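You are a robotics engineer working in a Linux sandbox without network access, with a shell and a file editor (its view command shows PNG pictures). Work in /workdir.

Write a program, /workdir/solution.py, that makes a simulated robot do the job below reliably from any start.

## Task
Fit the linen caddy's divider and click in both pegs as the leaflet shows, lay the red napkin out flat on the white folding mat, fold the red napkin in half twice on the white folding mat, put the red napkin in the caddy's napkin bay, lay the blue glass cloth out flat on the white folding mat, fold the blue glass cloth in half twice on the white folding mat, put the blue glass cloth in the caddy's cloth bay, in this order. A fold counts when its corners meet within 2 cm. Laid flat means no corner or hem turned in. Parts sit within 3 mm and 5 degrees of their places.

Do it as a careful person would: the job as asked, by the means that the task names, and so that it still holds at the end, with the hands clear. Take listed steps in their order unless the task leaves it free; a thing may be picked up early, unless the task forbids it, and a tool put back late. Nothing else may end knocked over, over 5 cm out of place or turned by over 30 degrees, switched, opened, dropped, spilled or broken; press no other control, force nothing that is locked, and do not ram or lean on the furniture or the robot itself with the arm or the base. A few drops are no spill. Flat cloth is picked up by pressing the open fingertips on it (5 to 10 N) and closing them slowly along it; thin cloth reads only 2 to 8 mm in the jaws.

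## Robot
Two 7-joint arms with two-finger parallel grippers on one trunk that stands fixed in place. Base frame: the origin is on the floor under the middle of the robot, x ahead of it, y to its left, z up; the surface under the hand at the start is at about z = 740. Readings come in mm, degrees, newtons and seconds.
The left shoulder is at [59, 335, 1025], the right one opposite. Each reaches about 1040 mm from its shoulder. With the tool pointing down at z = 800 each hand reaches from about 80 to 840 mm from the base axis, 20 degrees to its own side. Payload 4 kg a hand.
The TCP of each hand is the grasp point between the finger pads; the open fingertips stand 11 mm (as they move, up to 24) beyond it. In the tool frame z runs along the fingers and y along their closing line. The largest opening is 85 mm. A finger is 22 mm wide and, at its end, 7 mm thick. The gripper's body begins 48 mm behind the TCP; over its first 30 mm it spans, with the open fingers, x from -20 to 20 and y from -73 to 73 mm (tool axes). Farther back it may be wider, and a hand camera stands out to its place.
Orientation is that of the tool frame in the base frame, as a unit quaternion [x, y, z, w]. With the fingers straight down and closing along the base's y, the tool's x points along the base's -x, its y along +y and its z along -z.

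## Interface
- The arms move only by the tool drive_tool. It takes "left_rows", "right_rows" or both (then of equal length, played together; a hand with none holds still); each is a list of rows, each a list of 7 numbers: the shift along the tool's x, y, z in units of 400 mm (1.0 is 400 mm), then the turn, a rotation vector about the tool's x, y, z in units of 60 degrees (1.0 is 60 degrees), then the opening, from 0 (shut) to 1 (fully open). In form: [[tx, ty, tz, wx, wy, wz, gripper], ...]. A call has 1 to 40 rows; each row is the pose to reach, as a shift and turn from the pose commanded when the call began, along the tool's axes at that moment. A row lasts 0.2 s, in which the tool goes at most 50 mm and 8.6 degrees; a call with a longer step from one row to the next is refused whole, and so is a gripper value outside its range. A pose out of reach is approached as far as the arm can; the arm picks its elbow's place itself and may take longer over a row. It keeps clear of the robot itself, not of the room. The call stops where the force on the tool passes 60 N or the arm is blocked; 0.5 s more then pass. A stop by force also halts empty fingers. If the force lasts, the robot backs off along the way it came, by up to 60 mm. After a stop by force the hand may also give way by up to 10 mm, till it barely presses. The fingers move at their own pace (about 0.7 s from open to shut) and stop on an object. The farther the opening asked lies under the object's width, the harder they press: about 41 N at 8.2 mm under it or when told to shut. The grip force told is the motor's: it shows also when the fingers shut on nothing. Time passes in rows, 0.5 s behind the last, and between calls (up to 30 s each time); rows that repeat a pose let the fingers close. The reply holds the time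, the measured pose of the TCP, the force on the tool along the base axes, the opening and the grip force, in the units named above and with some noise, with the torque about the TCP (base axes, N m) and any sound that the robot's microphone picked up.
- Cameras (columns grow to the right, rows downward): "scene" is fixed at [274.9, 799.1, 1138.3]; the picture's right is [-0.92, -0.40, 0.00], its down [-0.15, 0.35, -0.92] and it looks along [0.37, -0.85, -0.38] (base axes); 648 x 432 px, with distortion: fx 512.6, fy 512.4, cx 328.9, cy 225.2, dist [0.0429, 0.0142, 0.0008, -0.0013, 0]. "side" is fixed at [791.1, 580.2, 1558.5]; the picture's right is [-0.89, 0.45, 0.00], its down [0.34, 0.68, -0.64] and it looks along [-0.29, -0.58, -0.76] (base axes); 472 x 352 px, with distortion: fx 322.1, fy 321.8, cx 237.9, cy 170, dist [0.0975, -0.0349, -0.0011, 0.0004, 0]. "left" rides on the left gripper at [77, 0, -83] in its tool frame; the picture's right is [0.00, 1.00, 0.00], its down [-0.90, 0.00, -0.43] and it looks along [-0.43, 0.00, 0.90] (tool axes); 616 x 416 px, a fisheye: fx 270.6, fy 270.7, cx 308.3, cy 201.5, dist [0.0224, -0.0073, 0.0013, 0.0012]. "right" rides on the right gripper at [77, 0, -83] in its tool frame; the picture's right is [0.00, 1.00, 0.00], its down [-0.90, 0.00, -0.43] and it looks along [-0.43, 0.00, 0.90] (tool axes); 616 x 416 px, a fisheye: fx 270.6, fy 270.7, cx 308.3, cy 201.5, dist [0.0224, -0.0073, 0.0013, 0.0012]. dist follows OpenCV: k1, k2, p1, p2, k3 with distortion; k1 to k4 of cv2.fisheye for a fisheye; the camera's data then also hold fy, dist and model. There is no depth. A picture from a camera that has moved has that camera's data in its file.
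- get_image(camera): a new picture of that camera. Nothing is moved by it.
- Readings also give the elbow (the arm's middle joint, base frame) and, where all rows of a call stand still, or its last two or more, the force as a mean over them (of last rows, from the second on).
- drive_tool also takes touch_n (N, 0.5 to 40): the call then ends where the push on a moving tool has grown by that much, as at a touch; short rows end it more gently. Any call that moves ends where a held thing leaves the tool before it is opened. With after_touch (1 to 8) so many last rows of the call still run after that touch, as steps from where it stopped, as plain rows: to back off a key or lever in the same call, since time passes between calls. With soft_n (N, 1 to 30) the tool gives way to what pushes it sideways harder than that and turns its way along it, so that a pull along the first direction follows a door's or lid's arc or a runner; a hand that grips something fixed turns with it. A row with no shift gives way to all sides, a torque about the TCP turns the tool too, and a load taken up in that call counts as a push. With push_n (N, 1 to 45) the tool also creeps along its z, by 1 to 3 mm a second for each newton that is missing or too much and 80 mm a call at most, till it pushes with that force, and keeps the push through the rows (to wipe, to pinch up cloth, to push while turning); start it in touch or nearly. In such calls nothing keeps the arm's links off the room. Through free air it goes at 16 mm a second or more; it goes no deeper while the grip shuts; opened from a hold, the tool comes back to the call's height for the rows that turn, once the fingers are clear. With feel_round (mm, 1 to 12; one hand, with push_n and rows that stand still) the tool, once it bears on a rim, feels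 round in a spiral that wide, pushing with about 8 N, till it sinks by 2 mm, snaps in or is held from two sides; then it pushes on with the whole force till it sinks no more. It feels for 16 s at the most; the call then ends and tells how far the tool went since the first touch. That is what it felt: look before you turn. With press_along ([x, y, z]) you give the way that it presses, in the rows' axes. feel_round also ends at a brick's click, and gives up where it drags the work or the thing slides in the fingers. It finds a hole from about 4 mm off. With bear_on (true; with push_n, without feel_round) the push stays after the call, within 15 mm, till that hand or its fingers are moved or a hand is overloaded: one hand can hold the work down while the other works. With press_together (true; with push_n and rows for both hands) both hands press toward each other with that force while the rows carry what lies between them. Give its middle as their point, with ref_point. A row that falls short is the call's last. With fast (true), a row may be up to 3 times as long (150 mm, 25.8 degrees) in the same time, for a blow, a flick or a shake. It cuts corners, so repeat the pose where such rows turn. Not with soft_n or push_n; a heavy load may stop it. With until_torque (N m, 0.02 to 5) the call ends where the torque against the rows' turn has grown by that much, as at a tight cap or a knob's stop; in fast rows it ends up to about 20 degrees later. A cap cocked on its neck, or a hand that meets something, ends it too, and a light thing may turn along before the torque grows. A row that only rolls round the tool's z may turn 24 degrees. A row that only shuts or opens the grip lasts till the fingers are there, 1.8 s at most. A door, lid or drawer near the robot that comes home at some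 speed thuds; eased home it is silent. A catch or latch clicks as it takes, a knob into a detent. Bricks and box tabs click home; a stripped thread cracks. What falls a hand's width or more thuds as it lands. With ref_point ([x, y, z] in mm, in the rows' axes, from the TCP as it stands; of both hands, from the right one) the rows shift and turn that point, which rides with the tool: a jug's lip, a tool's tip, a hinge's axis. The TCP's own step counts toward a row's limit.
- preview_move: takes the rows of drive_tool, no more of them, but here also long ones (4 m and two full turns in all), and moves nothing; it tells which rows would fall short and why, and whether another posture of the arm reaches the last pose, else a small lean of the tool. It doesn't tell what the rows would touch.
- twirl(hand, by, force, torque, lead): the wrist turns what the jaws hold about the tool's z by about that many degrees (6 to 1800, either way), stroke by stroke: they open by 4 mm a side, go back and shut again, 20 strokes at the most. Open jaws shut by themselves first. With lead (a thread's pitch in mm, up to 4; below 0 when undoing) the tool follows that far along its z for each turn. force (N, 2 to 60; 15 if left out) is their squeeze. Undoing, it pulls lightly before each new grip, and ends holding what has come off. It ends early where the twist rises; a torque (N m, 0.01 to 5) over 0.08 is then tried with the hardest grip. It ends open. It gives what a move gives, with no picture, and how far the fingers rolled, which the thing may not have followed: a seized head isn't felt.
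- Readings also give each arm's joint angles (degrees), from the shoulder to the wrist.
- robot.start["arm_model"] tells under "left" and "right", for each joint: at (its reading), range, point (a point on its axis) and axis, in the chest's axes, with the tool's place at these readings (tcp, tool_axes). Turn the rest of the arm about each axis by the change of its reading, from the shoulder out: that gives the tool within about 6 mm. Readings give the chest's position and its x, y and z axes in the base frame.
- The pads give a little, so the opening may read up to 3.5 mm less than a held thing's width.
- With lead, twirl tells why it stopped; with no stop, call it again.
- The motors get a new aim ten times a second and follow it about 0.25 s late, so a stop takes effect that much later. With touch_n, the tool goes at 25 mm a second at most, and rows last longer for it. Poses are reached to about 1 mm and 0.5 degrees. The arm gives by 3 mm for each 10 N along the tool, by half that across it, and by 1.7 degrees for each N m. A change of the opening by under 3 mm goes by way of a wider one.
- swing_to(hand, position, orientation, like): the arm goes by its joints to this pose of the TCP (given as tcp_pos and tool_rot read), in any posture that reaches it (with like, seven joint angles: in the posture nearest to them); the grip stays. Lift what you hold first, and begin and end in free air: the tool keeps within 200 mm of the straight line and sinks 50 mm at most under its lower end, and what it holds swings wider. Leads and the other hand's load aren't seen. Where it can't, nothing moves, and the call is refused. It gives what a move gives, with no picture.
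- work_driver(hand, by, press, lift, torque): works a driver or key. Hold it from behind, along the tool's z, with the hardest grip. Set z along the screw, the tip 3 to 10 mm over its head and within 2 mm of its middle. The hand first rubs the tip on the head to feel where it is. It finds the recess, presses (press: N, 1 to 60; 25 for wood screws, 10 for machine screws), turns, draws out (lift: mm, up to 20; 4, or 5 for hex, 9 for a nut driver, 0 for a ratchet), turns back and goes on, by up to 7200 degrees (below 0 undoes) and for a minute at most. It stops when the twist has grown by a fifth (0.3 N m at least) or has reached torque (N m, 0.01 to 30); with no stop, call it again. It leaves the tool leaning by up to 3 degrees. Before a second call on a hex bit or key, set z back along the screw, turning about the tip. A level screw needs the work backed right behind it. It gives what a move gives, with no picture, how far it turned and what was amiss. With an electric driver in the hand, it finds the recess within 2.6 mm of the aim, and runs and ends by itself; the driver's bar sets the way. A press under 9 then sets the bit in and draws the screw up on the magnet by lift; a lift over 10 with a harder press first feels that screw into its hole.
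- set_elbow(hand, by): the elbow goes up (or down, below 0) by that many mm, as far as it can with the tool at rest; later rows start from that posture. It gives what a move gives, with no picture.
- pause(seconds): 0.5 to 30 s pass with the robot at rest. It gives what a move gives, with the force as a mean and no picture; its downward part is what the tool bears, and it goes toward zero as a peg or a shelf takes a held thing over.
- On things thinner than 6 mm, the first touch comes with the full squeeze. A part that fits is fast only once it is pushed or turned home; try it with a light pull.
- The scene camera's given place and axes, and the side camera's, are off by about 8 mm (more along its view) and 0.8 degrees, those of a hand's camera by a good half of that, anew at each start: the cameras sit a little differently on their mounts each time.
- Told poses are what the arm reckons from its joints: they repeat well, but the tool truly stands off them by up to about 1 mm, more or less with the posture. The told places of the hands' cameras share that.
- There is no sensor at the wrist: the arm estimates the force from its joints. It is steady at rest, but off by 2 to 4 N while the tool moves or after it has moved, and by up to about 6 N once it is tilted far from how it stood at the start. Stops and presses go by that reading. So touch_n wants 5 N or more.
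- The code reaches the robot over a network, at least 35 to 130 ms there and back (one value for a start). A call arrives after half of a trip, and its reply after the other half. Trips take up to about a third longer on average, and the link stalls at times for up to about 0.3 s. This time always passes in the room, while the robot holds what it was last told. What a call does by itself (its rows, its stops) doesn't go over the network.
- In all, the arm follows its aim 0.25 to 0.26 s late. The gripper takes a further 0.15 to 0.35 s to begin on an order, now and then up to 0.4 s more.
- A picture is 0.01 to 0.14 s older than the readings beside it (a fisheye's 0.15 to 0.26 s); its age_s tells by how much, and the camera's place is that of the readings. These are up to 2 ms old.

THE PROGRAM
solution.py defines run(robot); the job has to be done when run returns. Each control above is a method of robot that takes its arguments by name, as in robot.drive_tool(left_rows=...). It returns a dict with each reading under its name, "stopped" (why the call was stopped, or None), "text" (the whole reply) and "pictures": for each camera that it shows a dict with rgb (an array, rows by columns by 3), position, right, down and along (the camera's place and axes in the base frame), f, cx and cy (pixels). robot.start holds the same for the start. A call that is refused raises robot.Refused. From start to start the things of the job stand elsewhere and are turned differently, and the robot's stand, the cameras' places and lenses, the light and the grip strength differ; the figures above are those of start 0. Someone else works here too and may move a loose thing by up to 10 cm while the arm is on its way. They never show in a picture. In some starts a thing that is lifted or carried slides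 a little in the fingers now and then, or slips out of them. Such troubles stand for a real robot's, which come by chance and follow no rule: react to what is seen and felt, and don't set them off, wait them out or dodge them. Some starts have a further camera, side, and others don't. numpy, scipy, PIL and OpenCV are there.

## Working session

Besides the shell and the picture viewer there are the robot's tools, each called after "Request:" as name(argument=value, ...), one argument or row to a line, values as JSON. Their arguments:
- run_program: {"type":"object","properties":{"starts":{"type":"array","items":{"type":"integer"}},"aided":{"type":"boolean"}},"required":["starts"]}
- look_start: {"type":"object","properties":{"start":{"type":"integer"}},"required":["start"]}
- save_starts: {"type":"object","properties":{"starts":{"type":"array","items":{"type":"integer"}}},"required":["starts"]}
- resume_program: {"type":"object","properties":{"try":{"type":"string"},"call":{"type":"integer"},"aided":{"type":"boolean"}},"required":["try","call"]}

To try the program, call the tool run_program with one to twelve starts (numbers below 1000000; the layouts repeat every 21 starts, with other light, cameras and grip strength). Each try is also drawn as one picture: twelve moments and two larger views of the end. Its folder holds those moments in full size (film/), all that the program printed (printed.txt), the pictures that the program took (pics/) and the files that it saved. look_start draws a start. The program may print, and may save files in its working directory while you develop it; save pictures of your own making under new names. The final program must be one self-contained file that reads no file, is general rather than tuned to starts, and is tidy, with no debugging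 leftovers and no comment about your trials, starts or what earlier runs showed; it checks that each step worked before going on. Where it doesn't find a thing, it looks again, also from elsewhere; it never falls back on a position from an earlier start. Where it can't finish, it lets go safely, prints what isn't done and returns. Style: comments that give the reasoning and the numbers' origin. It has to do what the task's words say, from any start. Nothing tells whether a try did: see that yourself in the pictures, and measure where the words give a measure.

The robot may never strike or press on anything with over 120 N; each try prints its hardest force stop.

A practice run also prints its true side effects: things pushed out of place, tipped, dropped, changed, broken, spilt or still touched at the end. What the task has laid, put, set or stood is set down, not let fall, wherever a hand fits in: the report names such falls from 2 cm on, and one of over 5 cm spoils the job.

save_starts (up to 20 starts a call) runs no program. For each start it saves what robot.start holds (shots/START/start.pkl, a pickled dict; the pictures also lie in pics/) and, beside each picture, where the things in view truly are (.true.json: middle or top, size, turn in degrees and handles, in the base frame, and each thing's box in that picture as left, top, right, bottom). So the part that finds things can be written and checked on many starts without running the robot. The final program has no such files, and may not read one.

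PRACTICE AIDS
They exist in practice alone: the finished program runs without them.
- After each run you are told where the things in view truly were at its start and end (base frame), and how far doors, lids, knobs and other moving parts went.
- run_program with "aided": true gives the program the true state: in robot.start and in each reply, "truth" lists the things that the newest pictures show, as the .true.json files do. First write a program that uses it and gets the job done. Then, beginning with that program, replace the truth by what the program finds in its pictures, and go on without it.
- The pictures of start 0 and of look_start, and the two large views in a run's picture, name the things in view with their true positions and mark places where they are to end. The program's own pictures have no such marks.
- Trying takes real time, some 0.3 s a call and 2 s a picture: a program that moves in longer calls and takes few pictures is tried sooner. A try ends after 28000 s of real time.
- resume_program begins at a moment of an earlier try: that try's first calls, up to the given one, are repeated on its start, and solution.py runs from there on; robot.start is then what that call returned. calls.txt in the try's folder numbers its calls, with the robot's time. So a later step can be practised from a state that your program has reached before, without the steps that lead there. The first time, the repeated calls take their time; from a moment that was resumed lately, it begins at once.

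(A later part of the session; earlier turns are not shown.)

View /workdir/view/a.png

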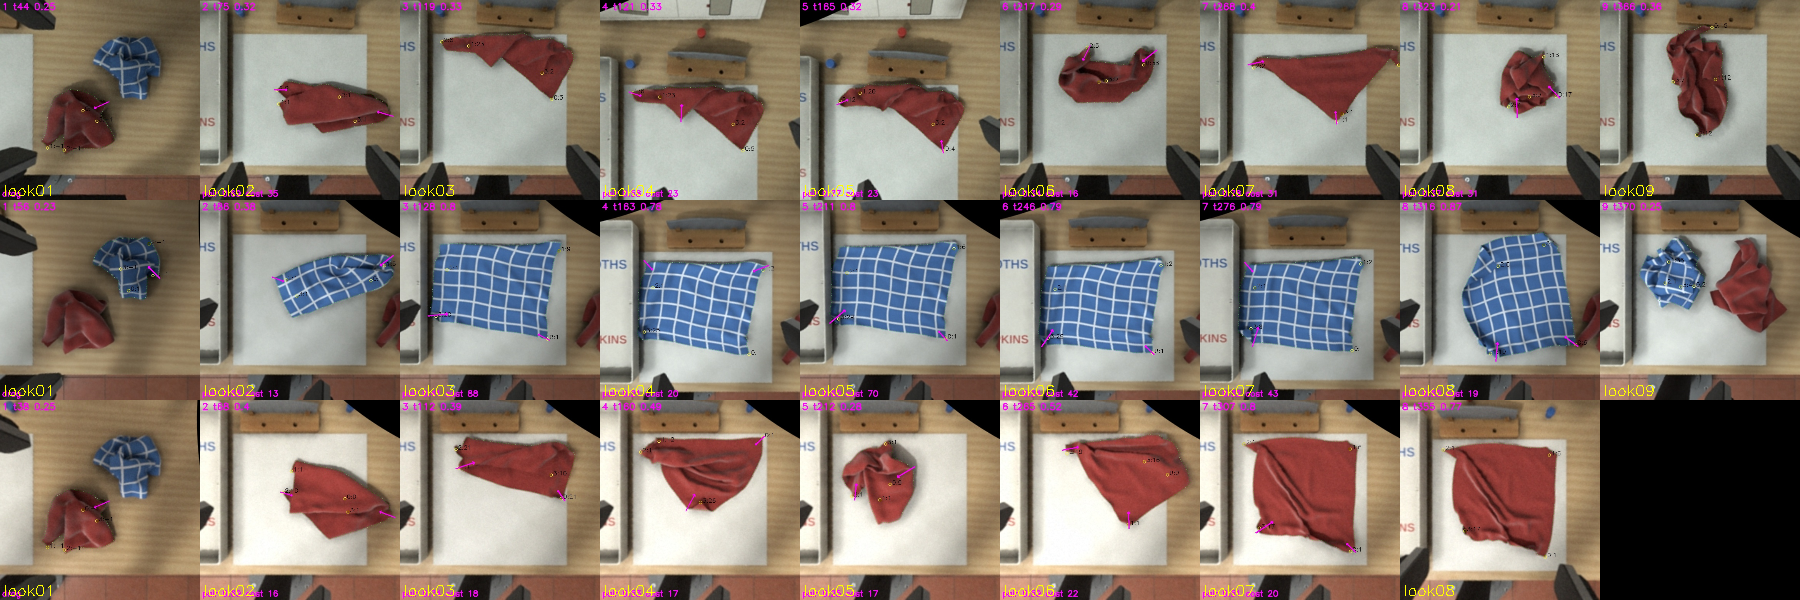

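```bash
cd /workdir; wc -l src/*.py; cat src/85_fold.py
```

```text
   119 src/10_geometry.py
   368 src/20_motion.py
   172 src/30_eyes.py
   206 src/40_find.py
    87 src/50_bench.py
   105 src/70_outline.py
   263 src/75_hands.py
    66 src/78_touch.py
   415 src/79_parts.py
   275 src/80_cloth.py
   163 src/85_fold.py
    56 src/88_stow.py
  2295 total


# ---------------------------------------------------------------- folding
# A corner is named by its `ways`: the outward directions of its two edges, the fold's direction first.

def corner_of(outline, ways):
    """Where the outermost edges near a corner would meet. The last 14 mm are left out, as a tip may stand up."""
    corner = outline.box[np.argmax(outline.box @ sum(ways))]
    for _ in range(3):
        local = (outline.rim - corner) @ np.transpose(ways)
        corner = corner + sum(way * max(local[(np.abs(local[:, 1 - k] + 25) < 11) & (np.abs(local[:, k]) < 70), k], default=0)
                              for k, way in enumerate(ways))
    return corner


def corner_grip(bench, outline, ways, width):
    """A pinch on a corner, along its diagonal."""
    corner, inward = corner_of(outline, ways), -unit(sum(ways))
    near = outline.rim[length(np.cross(outline.rim - corner, inward)) < 11]
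    return edge_grip(bench, corner + min((near - corner) @ inward, default=0) * inward, inward, width, 9, width * np.radians(3))


def folding_course(bench, grip, end, way):
    """From a pinch over to `end`, where the corner points along `way`."""
    start, swing = at(anchor(grip), MAT_TOP), wrap(bearing(way) - bearing(grip.inward))
    # The arc stays a tenth inside the half circle about the crease, so the lower half isn't lifted.
    arc = [Station([start + (end - start) * s + np.sin(np.pi * s) ** 0.8 * 0.45 * length(end - start) * UP],
                   turn(UP, s * swing) @ grip.inward, 15 * s - 3, 0.29) for s in np.arange(1, 8) / 8]
    return [pinch_station(bench, grip)] + arc + [release_station(end, way, P['pitch'], wipe=10)]


def halved(outline, way):
    """The outline that a fold along this way should leave."""
    side = np.cross(UP, way)
    ring = [corner_of(outline, (way, sign * side)) for sign in (1, -1)]
    ring += [(corner_of(outline, (way, sign * side)) + corner_of(outline, (-way, sign * side))) / 2 for sign in (-1, 1)]
    return Outline(np.concatenate([np.linspace(ring[k - 1], ring[k], 100, endpoint=False) for k in range(4)]), True)


def fold_options(bench, outline, way, opened=None):
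    """The ways to share a fold between the hands, as (cost, grips, poses, ways at the end).

    For the second fold, `opened` points from the first crease to the open side; that side's grip comes first."""
    second = opened is not None
    sides = np.outer((1, -1), opened if second else np.cross(UP, way))
    widths, tucks, bias = P['second'] if second else P['first']
    grips = [corner_grip(bench, outline, (-way, side), width) for side, width in zip(sides, widths)]
    ways = unit(way + sides)
    ends = np.array([corner_of(outline, (way, side)) for side in sides]) - np.array(tucks)[:, None] * ways + bias * way
    # The cloth between the hands doesn't stretch.
    excess = unit(ends[1] - ends[0]) * max(length(ends[1] - ends[0]) - length(anchor(grips[1]) - anchor(grips[0])) - P['give'], 0)
    ends += np.outer((0, -1) if second else (0.5, -0.5), excess)
    courses = [folding_course(bench, grip, at(end, MAT_TOP + (P['level2'] if second else P['level1'])), along)
               for grip, end, along in zip(grips, ends, ways)]
    if second:
        # The hands are too wide to stand upright this close, and beside the crease one layer brings the other along.
        courses[1][0] = courses[1][0]._replace(care=0.02)
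    options = []
    for hands in itertools.permutations(HANDS):
        taken = dict(zip(hands, grips))
        if (taken['left'].edge - taken['right'].edge)[1] > -60:
            cost, poses = plan(bench, dict(zip(hands, courses)), facing_away(taken) if second else None)
            # A fold needs the whole sweep, to catch every layer and to keep the cloth in its place.
            options.append((cost + 30 * sum(grip.sweep < grip.width for grip in grips), taken, poses, dict(zip(hands, ways))))
    return options


def fold(bench, colour, outline, way, opened=None):
    """Carry two corners over to the other two. If a layer stays behind, they are laid back and the result is False."""
    bot, options = bench.bot, fold_options(bench, outline, way, opened)
    print('  fold options', [(np.round(o[0]).item(), ''.join(h[0] for h in o[1])) for o in options], round(bearing(way)))  #DEV
    _, grips, poses, ways = first_in_reach(bench, options)
    mark(bench, 'fold', list(grips.values()), [g.sweep for g in grips.values()])  #DEV
    layers(bench, grips, way)  #DEV
    pinch(bench, grips, poses, P['press'] if opened is None else P['press2'])
    passed = 1
    if opened is not None:
        (hand, grip), passed = next(iter(grips.items())), 3
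        bot.go({h: poses[h][1:passed] for h in grips}, step=25, rest=2)
        place = grip.edge + grid(np.arange(6, 31, 3), np.arange(-6, 7, 3)) @ np.array([grip.inward, np.cross(UP, grip.inward)])
        cam = bench.eyes.look(hand)
        seen = shown(cam, colour, place)
        print('  left behind? %.2f of %d' % ((seen > 0.5).mean(), np.isfinite(seen).sum()), in_jaws(bench, grips))  #DEV
        cv2.imwrite('behind%03d.jpg' % bot.state['time_s'], cam['rgb'][..., ::-1])  #DEV
        if (seen > 0.5).mean() > 0.25:
            bot.go({h: [poses[h][1], (poses[h][0][0] + 6 * UP, poses[h][0][1], None)] for h in grips}, step=25, rest=1)
            release(bench, {h: -grip.inward for h, grip in grips.items()}, wipe=10)
            return False
    bot.go({h: poses[h][passed:] for h in grips}, step=25, rest=1)
    print('  over pitch %s lean %s' % ([round(np.degrees(np.arcsin(-bot.axes(h)[:, 2] @ ways[h]))) for h in grips], [round(lean_of(bot.axes(h))) for h in grips]), in_jaws(bench, grips))  #DEV
    stack(bench, 'held')  #DEV
    release(bench, ways, wipe=10)
    stack(bench, 'laid')  #DEV
    return True


def fold_ways(bench, outline):
    """The directions of the two folds that the arms find easiest."""
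    x, y = bench.mat_axes.T[:2]
    best = np.inf, (x, -y)
    for first, second in ((x, -y), (-x, -y), (-y, -x), (-y, x), (y, x)):
        options = fold_options(bench, outline, first), fold_options(bench, halved(outline, first), second, first)
        # The far tips stand up from being held last, which helps the second pinch to catch both layers.
        # With the last crease toward the caddy, the cloth goes in without a turn.
        cost = sum(min(option[0] for option in each) for each in options) + P['prefer'] * (first @ x < 0.5) + 15 * abs(second @ x)
        print('   ways', round(bearing(first)), round(bearing(second)), [np.round(min(option[0] for option in each)).item() for each in options])  #DEV
        if cost < best[0]:
            best = cost, (first, second)
        if cost < 60:
            break
    return best[1]


def turn_down(bench, corners, layers):
    """Smooth the tips of some corners, given as (place, ways), of a cloth with so many layers."""
    smooth(bench, [(corner - 58 * unit(sum(ways)), unit(sum(ways))) for corner, ways in corners], layers)


def align(bench, colour, bases):
    """Slide the upper half back where the outline has grown past the lower half's corners, given as (place, ways).

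    Returns the outline and the most that it still sticks out."""
    for attempt in range(P['aligns'] + 1):
        outline = see_cloth(bench, colour, (bases[0][0] + bases[1][0]) / 2 - 70 * bases[0][1][0])
        report(bench, 'ONCE', outline)  #DEV
        corners = [corner_of(outline, ways) for _, ways in bases]
        overs = np.array([np.array(ways) @ (corner - base) for corner, (base, ways) in zip(corners, bases)])
        print('   overs', overs.round().tolist())  #DEV
        # What the upper half sticks out at one end, it falls short at the other.
        aside = np.maximum(overs[:, 1], 0) @ [ways[1] for _, ways in bases]
        shifts = [-aside - max(over[0] - 1, 0) * ways[0] for over, (_, ways) in zip(overs, bases)]
        if attempt == P['aligns'] or length(np.array(shifts)).max() < 7:
            return outline, length(np.array(shifts)).max()
        nudge(bench, [(at(corner - 34 * sum(ways), MAT_TOP), 1.1 * shift) for corner, (_, ways), shift in zip(corners, bases, shifts)
                      if length(shift) > 4], bases[0][1][0], 5)


def fold_twice(bench, colour, outline):
    """Returns the folded cloth's outline, the ways of its open corner and how far the corners are apart there."""
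    first, second = fold_ways(bench, outline)
    bases = [(corner_of(outline, ways), ways) for ways in ((first, second), (first, -second))]
    fold(bench, colour, outline, first)
    for _ in range(3):
        turn_down(bench, bases, 2)
        stack(bench, 'smoothed')  #DEV
        outline, apart = align(bench, colour, bases)
        checkpoint(bench, 'once')  #DEV
        if apart > 20 or outline.area > 0.6 * CLOTH_SIDES[colour].prod():
            raise Setback("the corners of the first fold don't meet")
        if P['closeups']: close_up(bench, bases[1][0], 'once')  #DEV
        base = corner_of(outline, (second, first)), (second, first)
        if fold(bench, colour, outline, second, first):
            break
    else:
        raise Setback('the fingers catch only one layer')
    outline = see_cloth(bench, colour, base[0] - 70 * sum(base[1])); report(bench, 'TWICE', outline)  #DEV
    turn_down(bench, [base], 4)
    outline = see_cloth(bench, colour, base[0] - 70 * sum(base[1]))
    report(bench, 'TWICE', outline)  #DEV
    over = np.array(base[1]) @ (corner_of(outline, base[1]) - base[0])
    print('   over', over.round().tolist())  #DEV
    if P['closeups']: close_up(bench, base[0], 'twice')  #DEV
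    return outline, base[1], length(over)
```

```bash
cd /workdir; cat src/75_hands.py
```

```text
# ---------------------------------------------------------------- handling cloth

# A point of a hand's course. `tips` are places for the fingertips' lowest point, all with the same
# tool axes. The fingers close along `way`. `pitch` puts the wrist ahead along the way and `roll` to
# the left of it; each degree that reach takes from the pitch costs `firm`.
Station = collections.namedtuple('Station', 'tips way pitch firm opening roll care', defaults=(0, 0, 0))
# A pinch: the outer finger lands `outside` an edge and the inner one `width` mm farther `inward`.
# Of that width the outer finger covers `sweep`. It is lower by `drop`, which lets it scrape the mat.
# A leaning fingertip scrapes with one corner only, so each square degree of lean costs `care`.
Grip = collections.namedtuple('Grip', 'edge inward width outside sweep drop care')

LAYER = 1.2  # the thickness of cloth under a fingertip
WIPE = 38.0
LEANS = np.arange(-44, 45, 4.0)


def edge_grip(bench, edge, inward, width, outside=6, drop=2.2):
    """A pinch on the cloth's edge. The wider it is, the better it holds and the more it kinks the cloth.

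    The inner finger holds the cloth still and the outer one sweeps, but only as far as the mat's
    edge if it lands beside the mat: it would catch on that step."""
    steps = np.arange(0, width + 1, 2.0)
    ends = edge + (steps[:, None, None] - outside) * inward + np.outer([-11, 11], np.cross(UP, inward))
    inside = (MAT_HALF - np.abs((ends - bench.mat) @ bench.mat_axes)[..., :2]).min(2).max(1)
    catches = inside[0] < 2 and inside.max() > -2
    return Grip(edge, inward, width, outside, steps[np.argmax(inside > -4)] if catches else width, drop,
                np.interp(width, (44, 52), (0.15, 0.03)))


def anchor(grip):
    """Where the fingers meet."""
    return grip.edge + (grip.sweep - grip.outside) * grip.inward


def pinch_station(bench, grip):
    outer, inner = (grip.edge + (along - grip.outside) * grip.inward for along in (0, grip.width))
    drop = grip.drop + bench.floor(inner) - bench.floor(outer)
    return Station([at((outer + inner) / 2, bench.floor(outer))], grip.inward, -np.degrees(drop / grip.width), 4, grip.width, 0, grip.care)


def release_station(tips, way, pitch=15, wipe=WIPE):
    """Pinched cloth stands upright in the jaws; pitched ahead, it falls forward when they open."""
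    return Station([tips, tips + wipe * way], way, pitch, 0.6, 16)


def hand_options(bench, hand, course, facing, liked):
    """For each lean about the closing line that the hand may grip with: its cost and the poses along a course.

    `liked` is the lean of a grip that is already made."""
    arm, every = bench.bot.arm[hand], np.arange(len(LEANS))
    gripping = LEANS if liked is None else np.full(len(LEANS), liked)
    total, chosen, wound = (0.4 * np.abs(gripping) + course[0].care * gripping ** 2) * (liked is None), [], None
    for tips, way, pitch, firm, opening, roll, _ in course:
        # Only in free air may the hand roll otherwise than wished.
        changes, rolls = grid(np.arange(-60, 61, 5) if firm < 1 else [0],
                              roll + np.arange(-45, 46, 15) if firm < 0.3 else [roll]).T
        axes = turn(np.cross(UP, way), pitch + changes) @ tool(bearing(way) + 90 * facing, LEANS[:, None] - facing * rolls)
        offsets = -TIP * axes[..., 2] + (np.abs(axes[..., 2, :2]) @ [11, opening / 2 + 4])[..., None] * UP
        cost = firm * np.abs(changes) + 0.12 * np.abs(rolls - roll)
        for point in tips:
            cost = cost + np.interp(arm.slack(point + offsets, axes), (-300, 6, 60), (900, 1, 0))
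            if point[2] < CADDY_FLOOR + 70:
                cost = cost + np.interp(clearance(point + offsets, axes, opening, bench.obstacles()), (-40, 1, 6), (1500, 25, 0))
        # A change of lean twists the cloth in the jaws, and the last joint can't pass from one of its ends to the other.
        twist = np.abs(LEANS - gripping[:, None])[..., None]
        cost = cost + (1e3 * twist if firm >= 1 else firm * (0.2 * twist + 0.012 * twist ** 2))
        last_joint = arm.wrist(tips[0] + offsets, axes)[3]
        cost = cost + np.interp(np.abs(last_joint), (110, 135, 160), (0, 2, 15))
        if wound is not None:
            cost = cost + np.maximum(np.abs(last_joint - wound[:, None, None]) - 100, 0)
        if not chosen and liked is not None:
            cost = cost + 1e3 * (every[:, None] != every)[..., None]
        best = np.unravel_index(cost.reshape(len(LEANS), -1).argmin(1), last_joint.shape)
        total, wound = total + cost[(every, *best)], last_joint[best]
        chosen.append([(tips[0] + offset, rot, None) for offset, rot in zip(offsets[best], axes[best])])
    return list(zip(total, zip(*chosen)))


def plan(bench, courses, facings=None, leans=None, room=28):
    """The cheapest poses along one or two hands' courses that keep the arms apart, and their cost.

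    A facing is 1 for the camera left of the way and -1 for right."""
    options = [sorted((option for facing in ((1, -1) if facings is None else facings[hand])
                       for option in hand_options(bench, hand, course, facing, leans[hand] if leans else None)),
                      key=lambda option: option[0])[:20] for hand, course in courses.items()]
    for choice in sorted(itertools.product(*options), key=lambda choice: sum(cost for cost, _ in choice)):
        poses = {hand: list(option[1]) for hand, option in zip(courses, choice)}
        if len(poses) == 1 or all(bench.bot.gap(*pair) > room for pair in zip(poses['left'], poses['right'])):
            return sum(cost for cost, _ in choice), poses
    return np.inf, None


def lean_of(axes):
    return np.degrees(np.arcsin(axes[2, 0]))


def facing_of(axes, way):
    return 1 if np.cross(way, axes[:, 0])[2] > 0 else -1


def facing_away(grips):
    """Facings that keep two hands' cameras on their outer sides."""
    middle = np.mean([anchor(grip) for grip in grips.values()], 0)
    return {h: (1 if np.cross(grip.inward, anchor(grip) - middle)[2] > 0 else -1,) for h, grip in grips.items()}


def hover(bench, grips, poses):
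    """Go above the first poses of the courses, and tell whether the robot finds all of them in reach."""
    bot = bench.bot
    for hand in set(HANDS) - set(grips):
        bench.alone(HANDS[hand == 'left'])
    # Hands that work side by side turn into their poses farther apart.
    middle = np.mean([poses[h][0][0] for h in grips], 0)
    aside = {h: unit(poses[h][0][0] - middle) * max(110 - length(poses[h][0][0] - middle), 0) for h in grips}
    bot.travel({h: (poses[h][0][0] + aside[h] + 60 * UP, poses[h][0][1], grip.width) for h, grip in grips.items()})
    bot.go({h: [(poses[h][0][0] + 35 * UP, None, None)] for h in grips}, step=30, rest=1)
    bot.raise_elbows(grips)
    joints(bench, 'hover')  #DEV
    return bot.reaches(poses)


def first_in_reach(bench, options):
    """Hover for the cheapest of (cost, grips, poses, ...) that the robot can carry out, and return it."""
    for option in sorted(options, key=lambda option: option[0])[:4]:
        if option[0] < 150 and hover(bench, *option[1:3]):
            return option
    raise Setback('the arms would not reach')


def pinch(bench, grips, poses, press=12):
    """Press the open fingertips down and close them slowly, then lift a little to see that they hold."""
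    bot = bench.bot
    for attempt in range(3):
        # A miss has pushed the edge in, so the next try is wider on that side.
        widths = {h: grip.width + 9 * attempt for h, grip in grips.items()}
        sweeps = {h: (2 * grip.sweep / grip.width - 1) * grip.inward for h, grip in grips.items()}
        starts = {h: (poses[h][0][0] + 3.6 * attempt * sweeps[h], poses[h][0][1], widths[h]) for h in grips}
        if attempt and any(clearance(*start, bench.obstacles()) < 1 for start in starts.values()):
            break
        bot.go({h: [(place + rise * UP, axes, width) for rise in (22, 22, 22, 4)[0 if attempt else 2:]]
                for h, (place, axes, width) in starts.items()}, step=30, rest=1)
        first = dict(widths)  #DEV
        for _ in range(3):
            # A row that only shuts would last till the fingers are there, hence the 0.3 mm to and fro.
            widths = {h: bot.opening(h) for h in grips}
            shares = np.r_[0, 0, np.linspace(0, 1, 3 + int(max(widths.values()) / 5)), 1]
            if not bot.drive({h: [(bot.place(h) + 0.42 * widths[h] * share * sweeps[h] + 0.3 * (k % 2) * grip.inward,
                                   bot.axes(h), widths[h] * (1 - share)) for k, share in enumerate(shares)]
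                              for h, grip in grips.items()}, push_n=press)['stopped']:
                break
        # The first 4 mm only take the push off, which lets the jaws finish closing.
        bot.drive({h: [(bot.place(h) + rise * UP, bot.axes(h), 0) for rise in (4, 4.3, 4)] for h in grips})
        if any(bot.opening(h) > 20 for h in grips):
            bot.go({h: [(None, None, widths[h]), (bot.place(h) + 60 * UP, None, None)] for h in grips})
            raise Setback('the fingers caught on something hard')
        bot.drive({h: [(bot.place(h) + rise * UP + rise / 2 * sweeps[h], bot.axes(h), 0) for rise in (8, 15, 15)] for h in grips})
        print('  pinched', [(h[0], 'W%d' % first[h], 'lean%d' % lean_of(bot.axes(h)), bot.opening(h)) for h in grips], in_jaws(bench, grips))  #DEV
        grips = {h: grip for h, grip in grips.items() if not bot.holding(h, 1.15)}
        if not grips:
            return
    raise Setback('the fingers missed the cloth')


def room_ahead(bench, place, axes, opening, way, wanted):
    """How much of a wanted way a hand can go before it comes within 3 mm of the caddy or the holder."""
    steps = np.arange(0, wanted + 1, 2.0)
    blocked = clearance(place + steps[:, None] * way, axes, opening, bench.obstacles()) < 3
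    return steps[max(blocked.argmax() - 1, 0)] if blocked.any() else wanted


def release(bench, ways, wipe=WIPE):
    """Open while moving on, so that the rear finger stays behind the cloth and then strokes it down."""
    bot = bench.bot
    starts = {h: bot.place(h) for h in ways}
    room = {h: room_ahead(bench, starts[h], bot.axes(h), 16, way, wipe) for h, way in ways.items()}
    bot.drive({h: [(starts[h] + min(ahead, room[h]) * way, bot.axes(h), 16) for ahead in (0, 1, 3, 5, 6, 6)] for h, way in ways.items()})
    bot.go({h: [(starts[h] + room[h] * way + rise * UP, None, None) for rise in (0, 30)] for h, way in ways.items()}, step=12)


def smoothing_station(bench, pin, outward, layers):
    """The sweeping finger is pitched up enough to pass over the layers without dragging them."""
    return Station([at(pin + along * outward, bench.floor(pin) + 0.3 + LAYER * layers) for along in (4, 35)],
                   outward, -0.8 - 0.4 * layers, 4, 70, 0, 0.03)


def smooth(bench, pins, layers=1):
    """Hold the cloth down with one finger and sweep the other one outward over it, by opening the jaws.

    That turns down what stands up, opens what is turned in on top and draws out ridges, all without
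    shifting the cloth. `pins` lists (where the holding finger goes, the way outward); two hands
    work at a time where they can."""
    bot, pins = bench.bot, list(pins)

    def pose(hand, opening, rise):
        station, axes = stations[hand], poses[hand][0][1]
        across = axes[:, 1] * np.sign(axes[:, 1] @ station.way)
        return (station.tips[0] + (opening / 2 - 4) * across - finger_reach(opening) * axes[:, 2]
                + (11 * abs(axes[2, 0]) + rise) * UP, axes)

    while pins:
        options = []
        for shares in [{h: 0} for h in HANDS] + [dict(zip(HANDS, pair)) for k in range(1, len(pins)) for pair in ((0, k), (k, 0))]:
            if len(shares) == 1 or (pins[shares['left']][0] - pins[shares['right']][0])[1] > 120:
                stations = {h: smoothing_station(bench, *pins[k], layers) for h, k in shares.items()}
                cost, poses = plan(bench, {h: [station] for h, station in stations.items()})
                options.append((cost - 12 * len(shares), shares, stations, poses))
        cost, shares, stations, poses = min(options, key=lambda option: option[0])
        pins = [pin for k, pin in enumerate(pins) if k not in shares.values()]
        if cost > 60:
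            print('  smooth skipped', round(cost))  #DEV
            continue
        bot.travel({h: (*pose(h, 8, 30), 8) if h in shares else bot.parked(h) for h in HANDS}, level=830)
        bot.go({h: [(*pose(h, 8, 4), 8)] for h in shares}, step=25, rest=1)
        # The fingers begin a row later than the arm, so they are told a row earlier.
        openings = np.r_[8, 8, 8, np.linspace(8, 70, 13), 70, 70]
        bot.drive({h: [(*pose(h, before, 4 - 0.3 * (k % 2)), opening) for k, (before, opening) in enumerate(zip(openings, openings[1:]))]
                   for h in shares}, push_n=P['ironF'])
        print('  smoothed', round(cost), [(h[0], 'lean%d' % lean_of(bot.axes(h)), 'z%.1f' % (bot.place(h) - pose(h, 70, 0)[0])[2], bot.opening(h), bot.force(h).round().tolist()) for h in shares], bot.state['stopped'] or '')  #DEV
        bot.go({h: [(bot.place(h) + 30 * UP, None, None)] for h in shares}, step=25)


def drag(bench, hand):
    """Let the cloth hang from one hand and lay it out toward the right, so that a corner trails on the mat."""
    bot = bench.bot
    start, end = bench.on_mat(10, 135), bench.on_mat(P['drag_x'], -215)
    way = unit(end - start)
    # The longest hang is the diagonal, 420 mm.
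    course = [Station([start + (end - start) * share + rise * UP], way, 10, 0.1)
              for share, rise in ((0, 420), (0.05, 330), (0.45, 150), (0.86, 45))]
    poses = plan(bench, {hand: course + [release_station(end + 6 * UP, way, 25)]}, leans={hand: 0})[1][hand]
    bot.travel({hand: poses[0]}, rest=2, level=1020)
    bot.raise_elbows([hand])
    bot.go({hand: poses[1:]}, step=35)
    head = bot.tips(hand)
    release(bench, {hand: way})
    return head, way


def put_down(bench):
    """After a setback: lay down whatever cloth is still held, and lift the hands clear."""
    bot = bench.bot
    high = [h for h in HANDS if bot.holding(h) and bot.tips(h)[2] > CADDY_RIM + 30]
    try:
        if len(high) == 2:
            # The plain way for two hands: ahead and down as far as they get, without turning.
            shift = bench.on_mat(110, -20, MAT_TOP + 25) - (bot.tips('left') + bot.tips('right')) / 2
            bot.drive({h: bot.between(bot.pose(h), (bot.place(h) + shift, bot.axes(h), 0), 16) for h in HANDS})
            high = [h for h in HANDS if bot.tips(h)[2] > CADDY_RIM + 30][-1:]
        free = [h for h in HANDS if h not in high]
        bot.go({h: [(None, None, max(bot.asked[h], 25))] for h in free}, rest=3)
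        bot.travel({h: bot.parked(h) for h in free})
        for hand in high:
            drag(bench, hand)
    except Setback as trouble:
        print('  put_down:', trouble)  #DEV
        for hand in HANDS:
            if bot.holding(hand):
                place, axes, _ = bot.pose(hand)
                level = CADDY_RIM + 60 if clearance(at(place, MAT_TOP + 45), axes, 30, bench.obstacles()) < 5 else MAT_TOP + 45
                bot.drive({hand: bot.between(bot.pose(hand), (at(place, level), axes, 0), 14)})
            bot.drive({hand: [(bot.place(hand) + rise * UP, bot.axes(hand), 40) for rise in (0, 0, 0, 30, 60)]})
```

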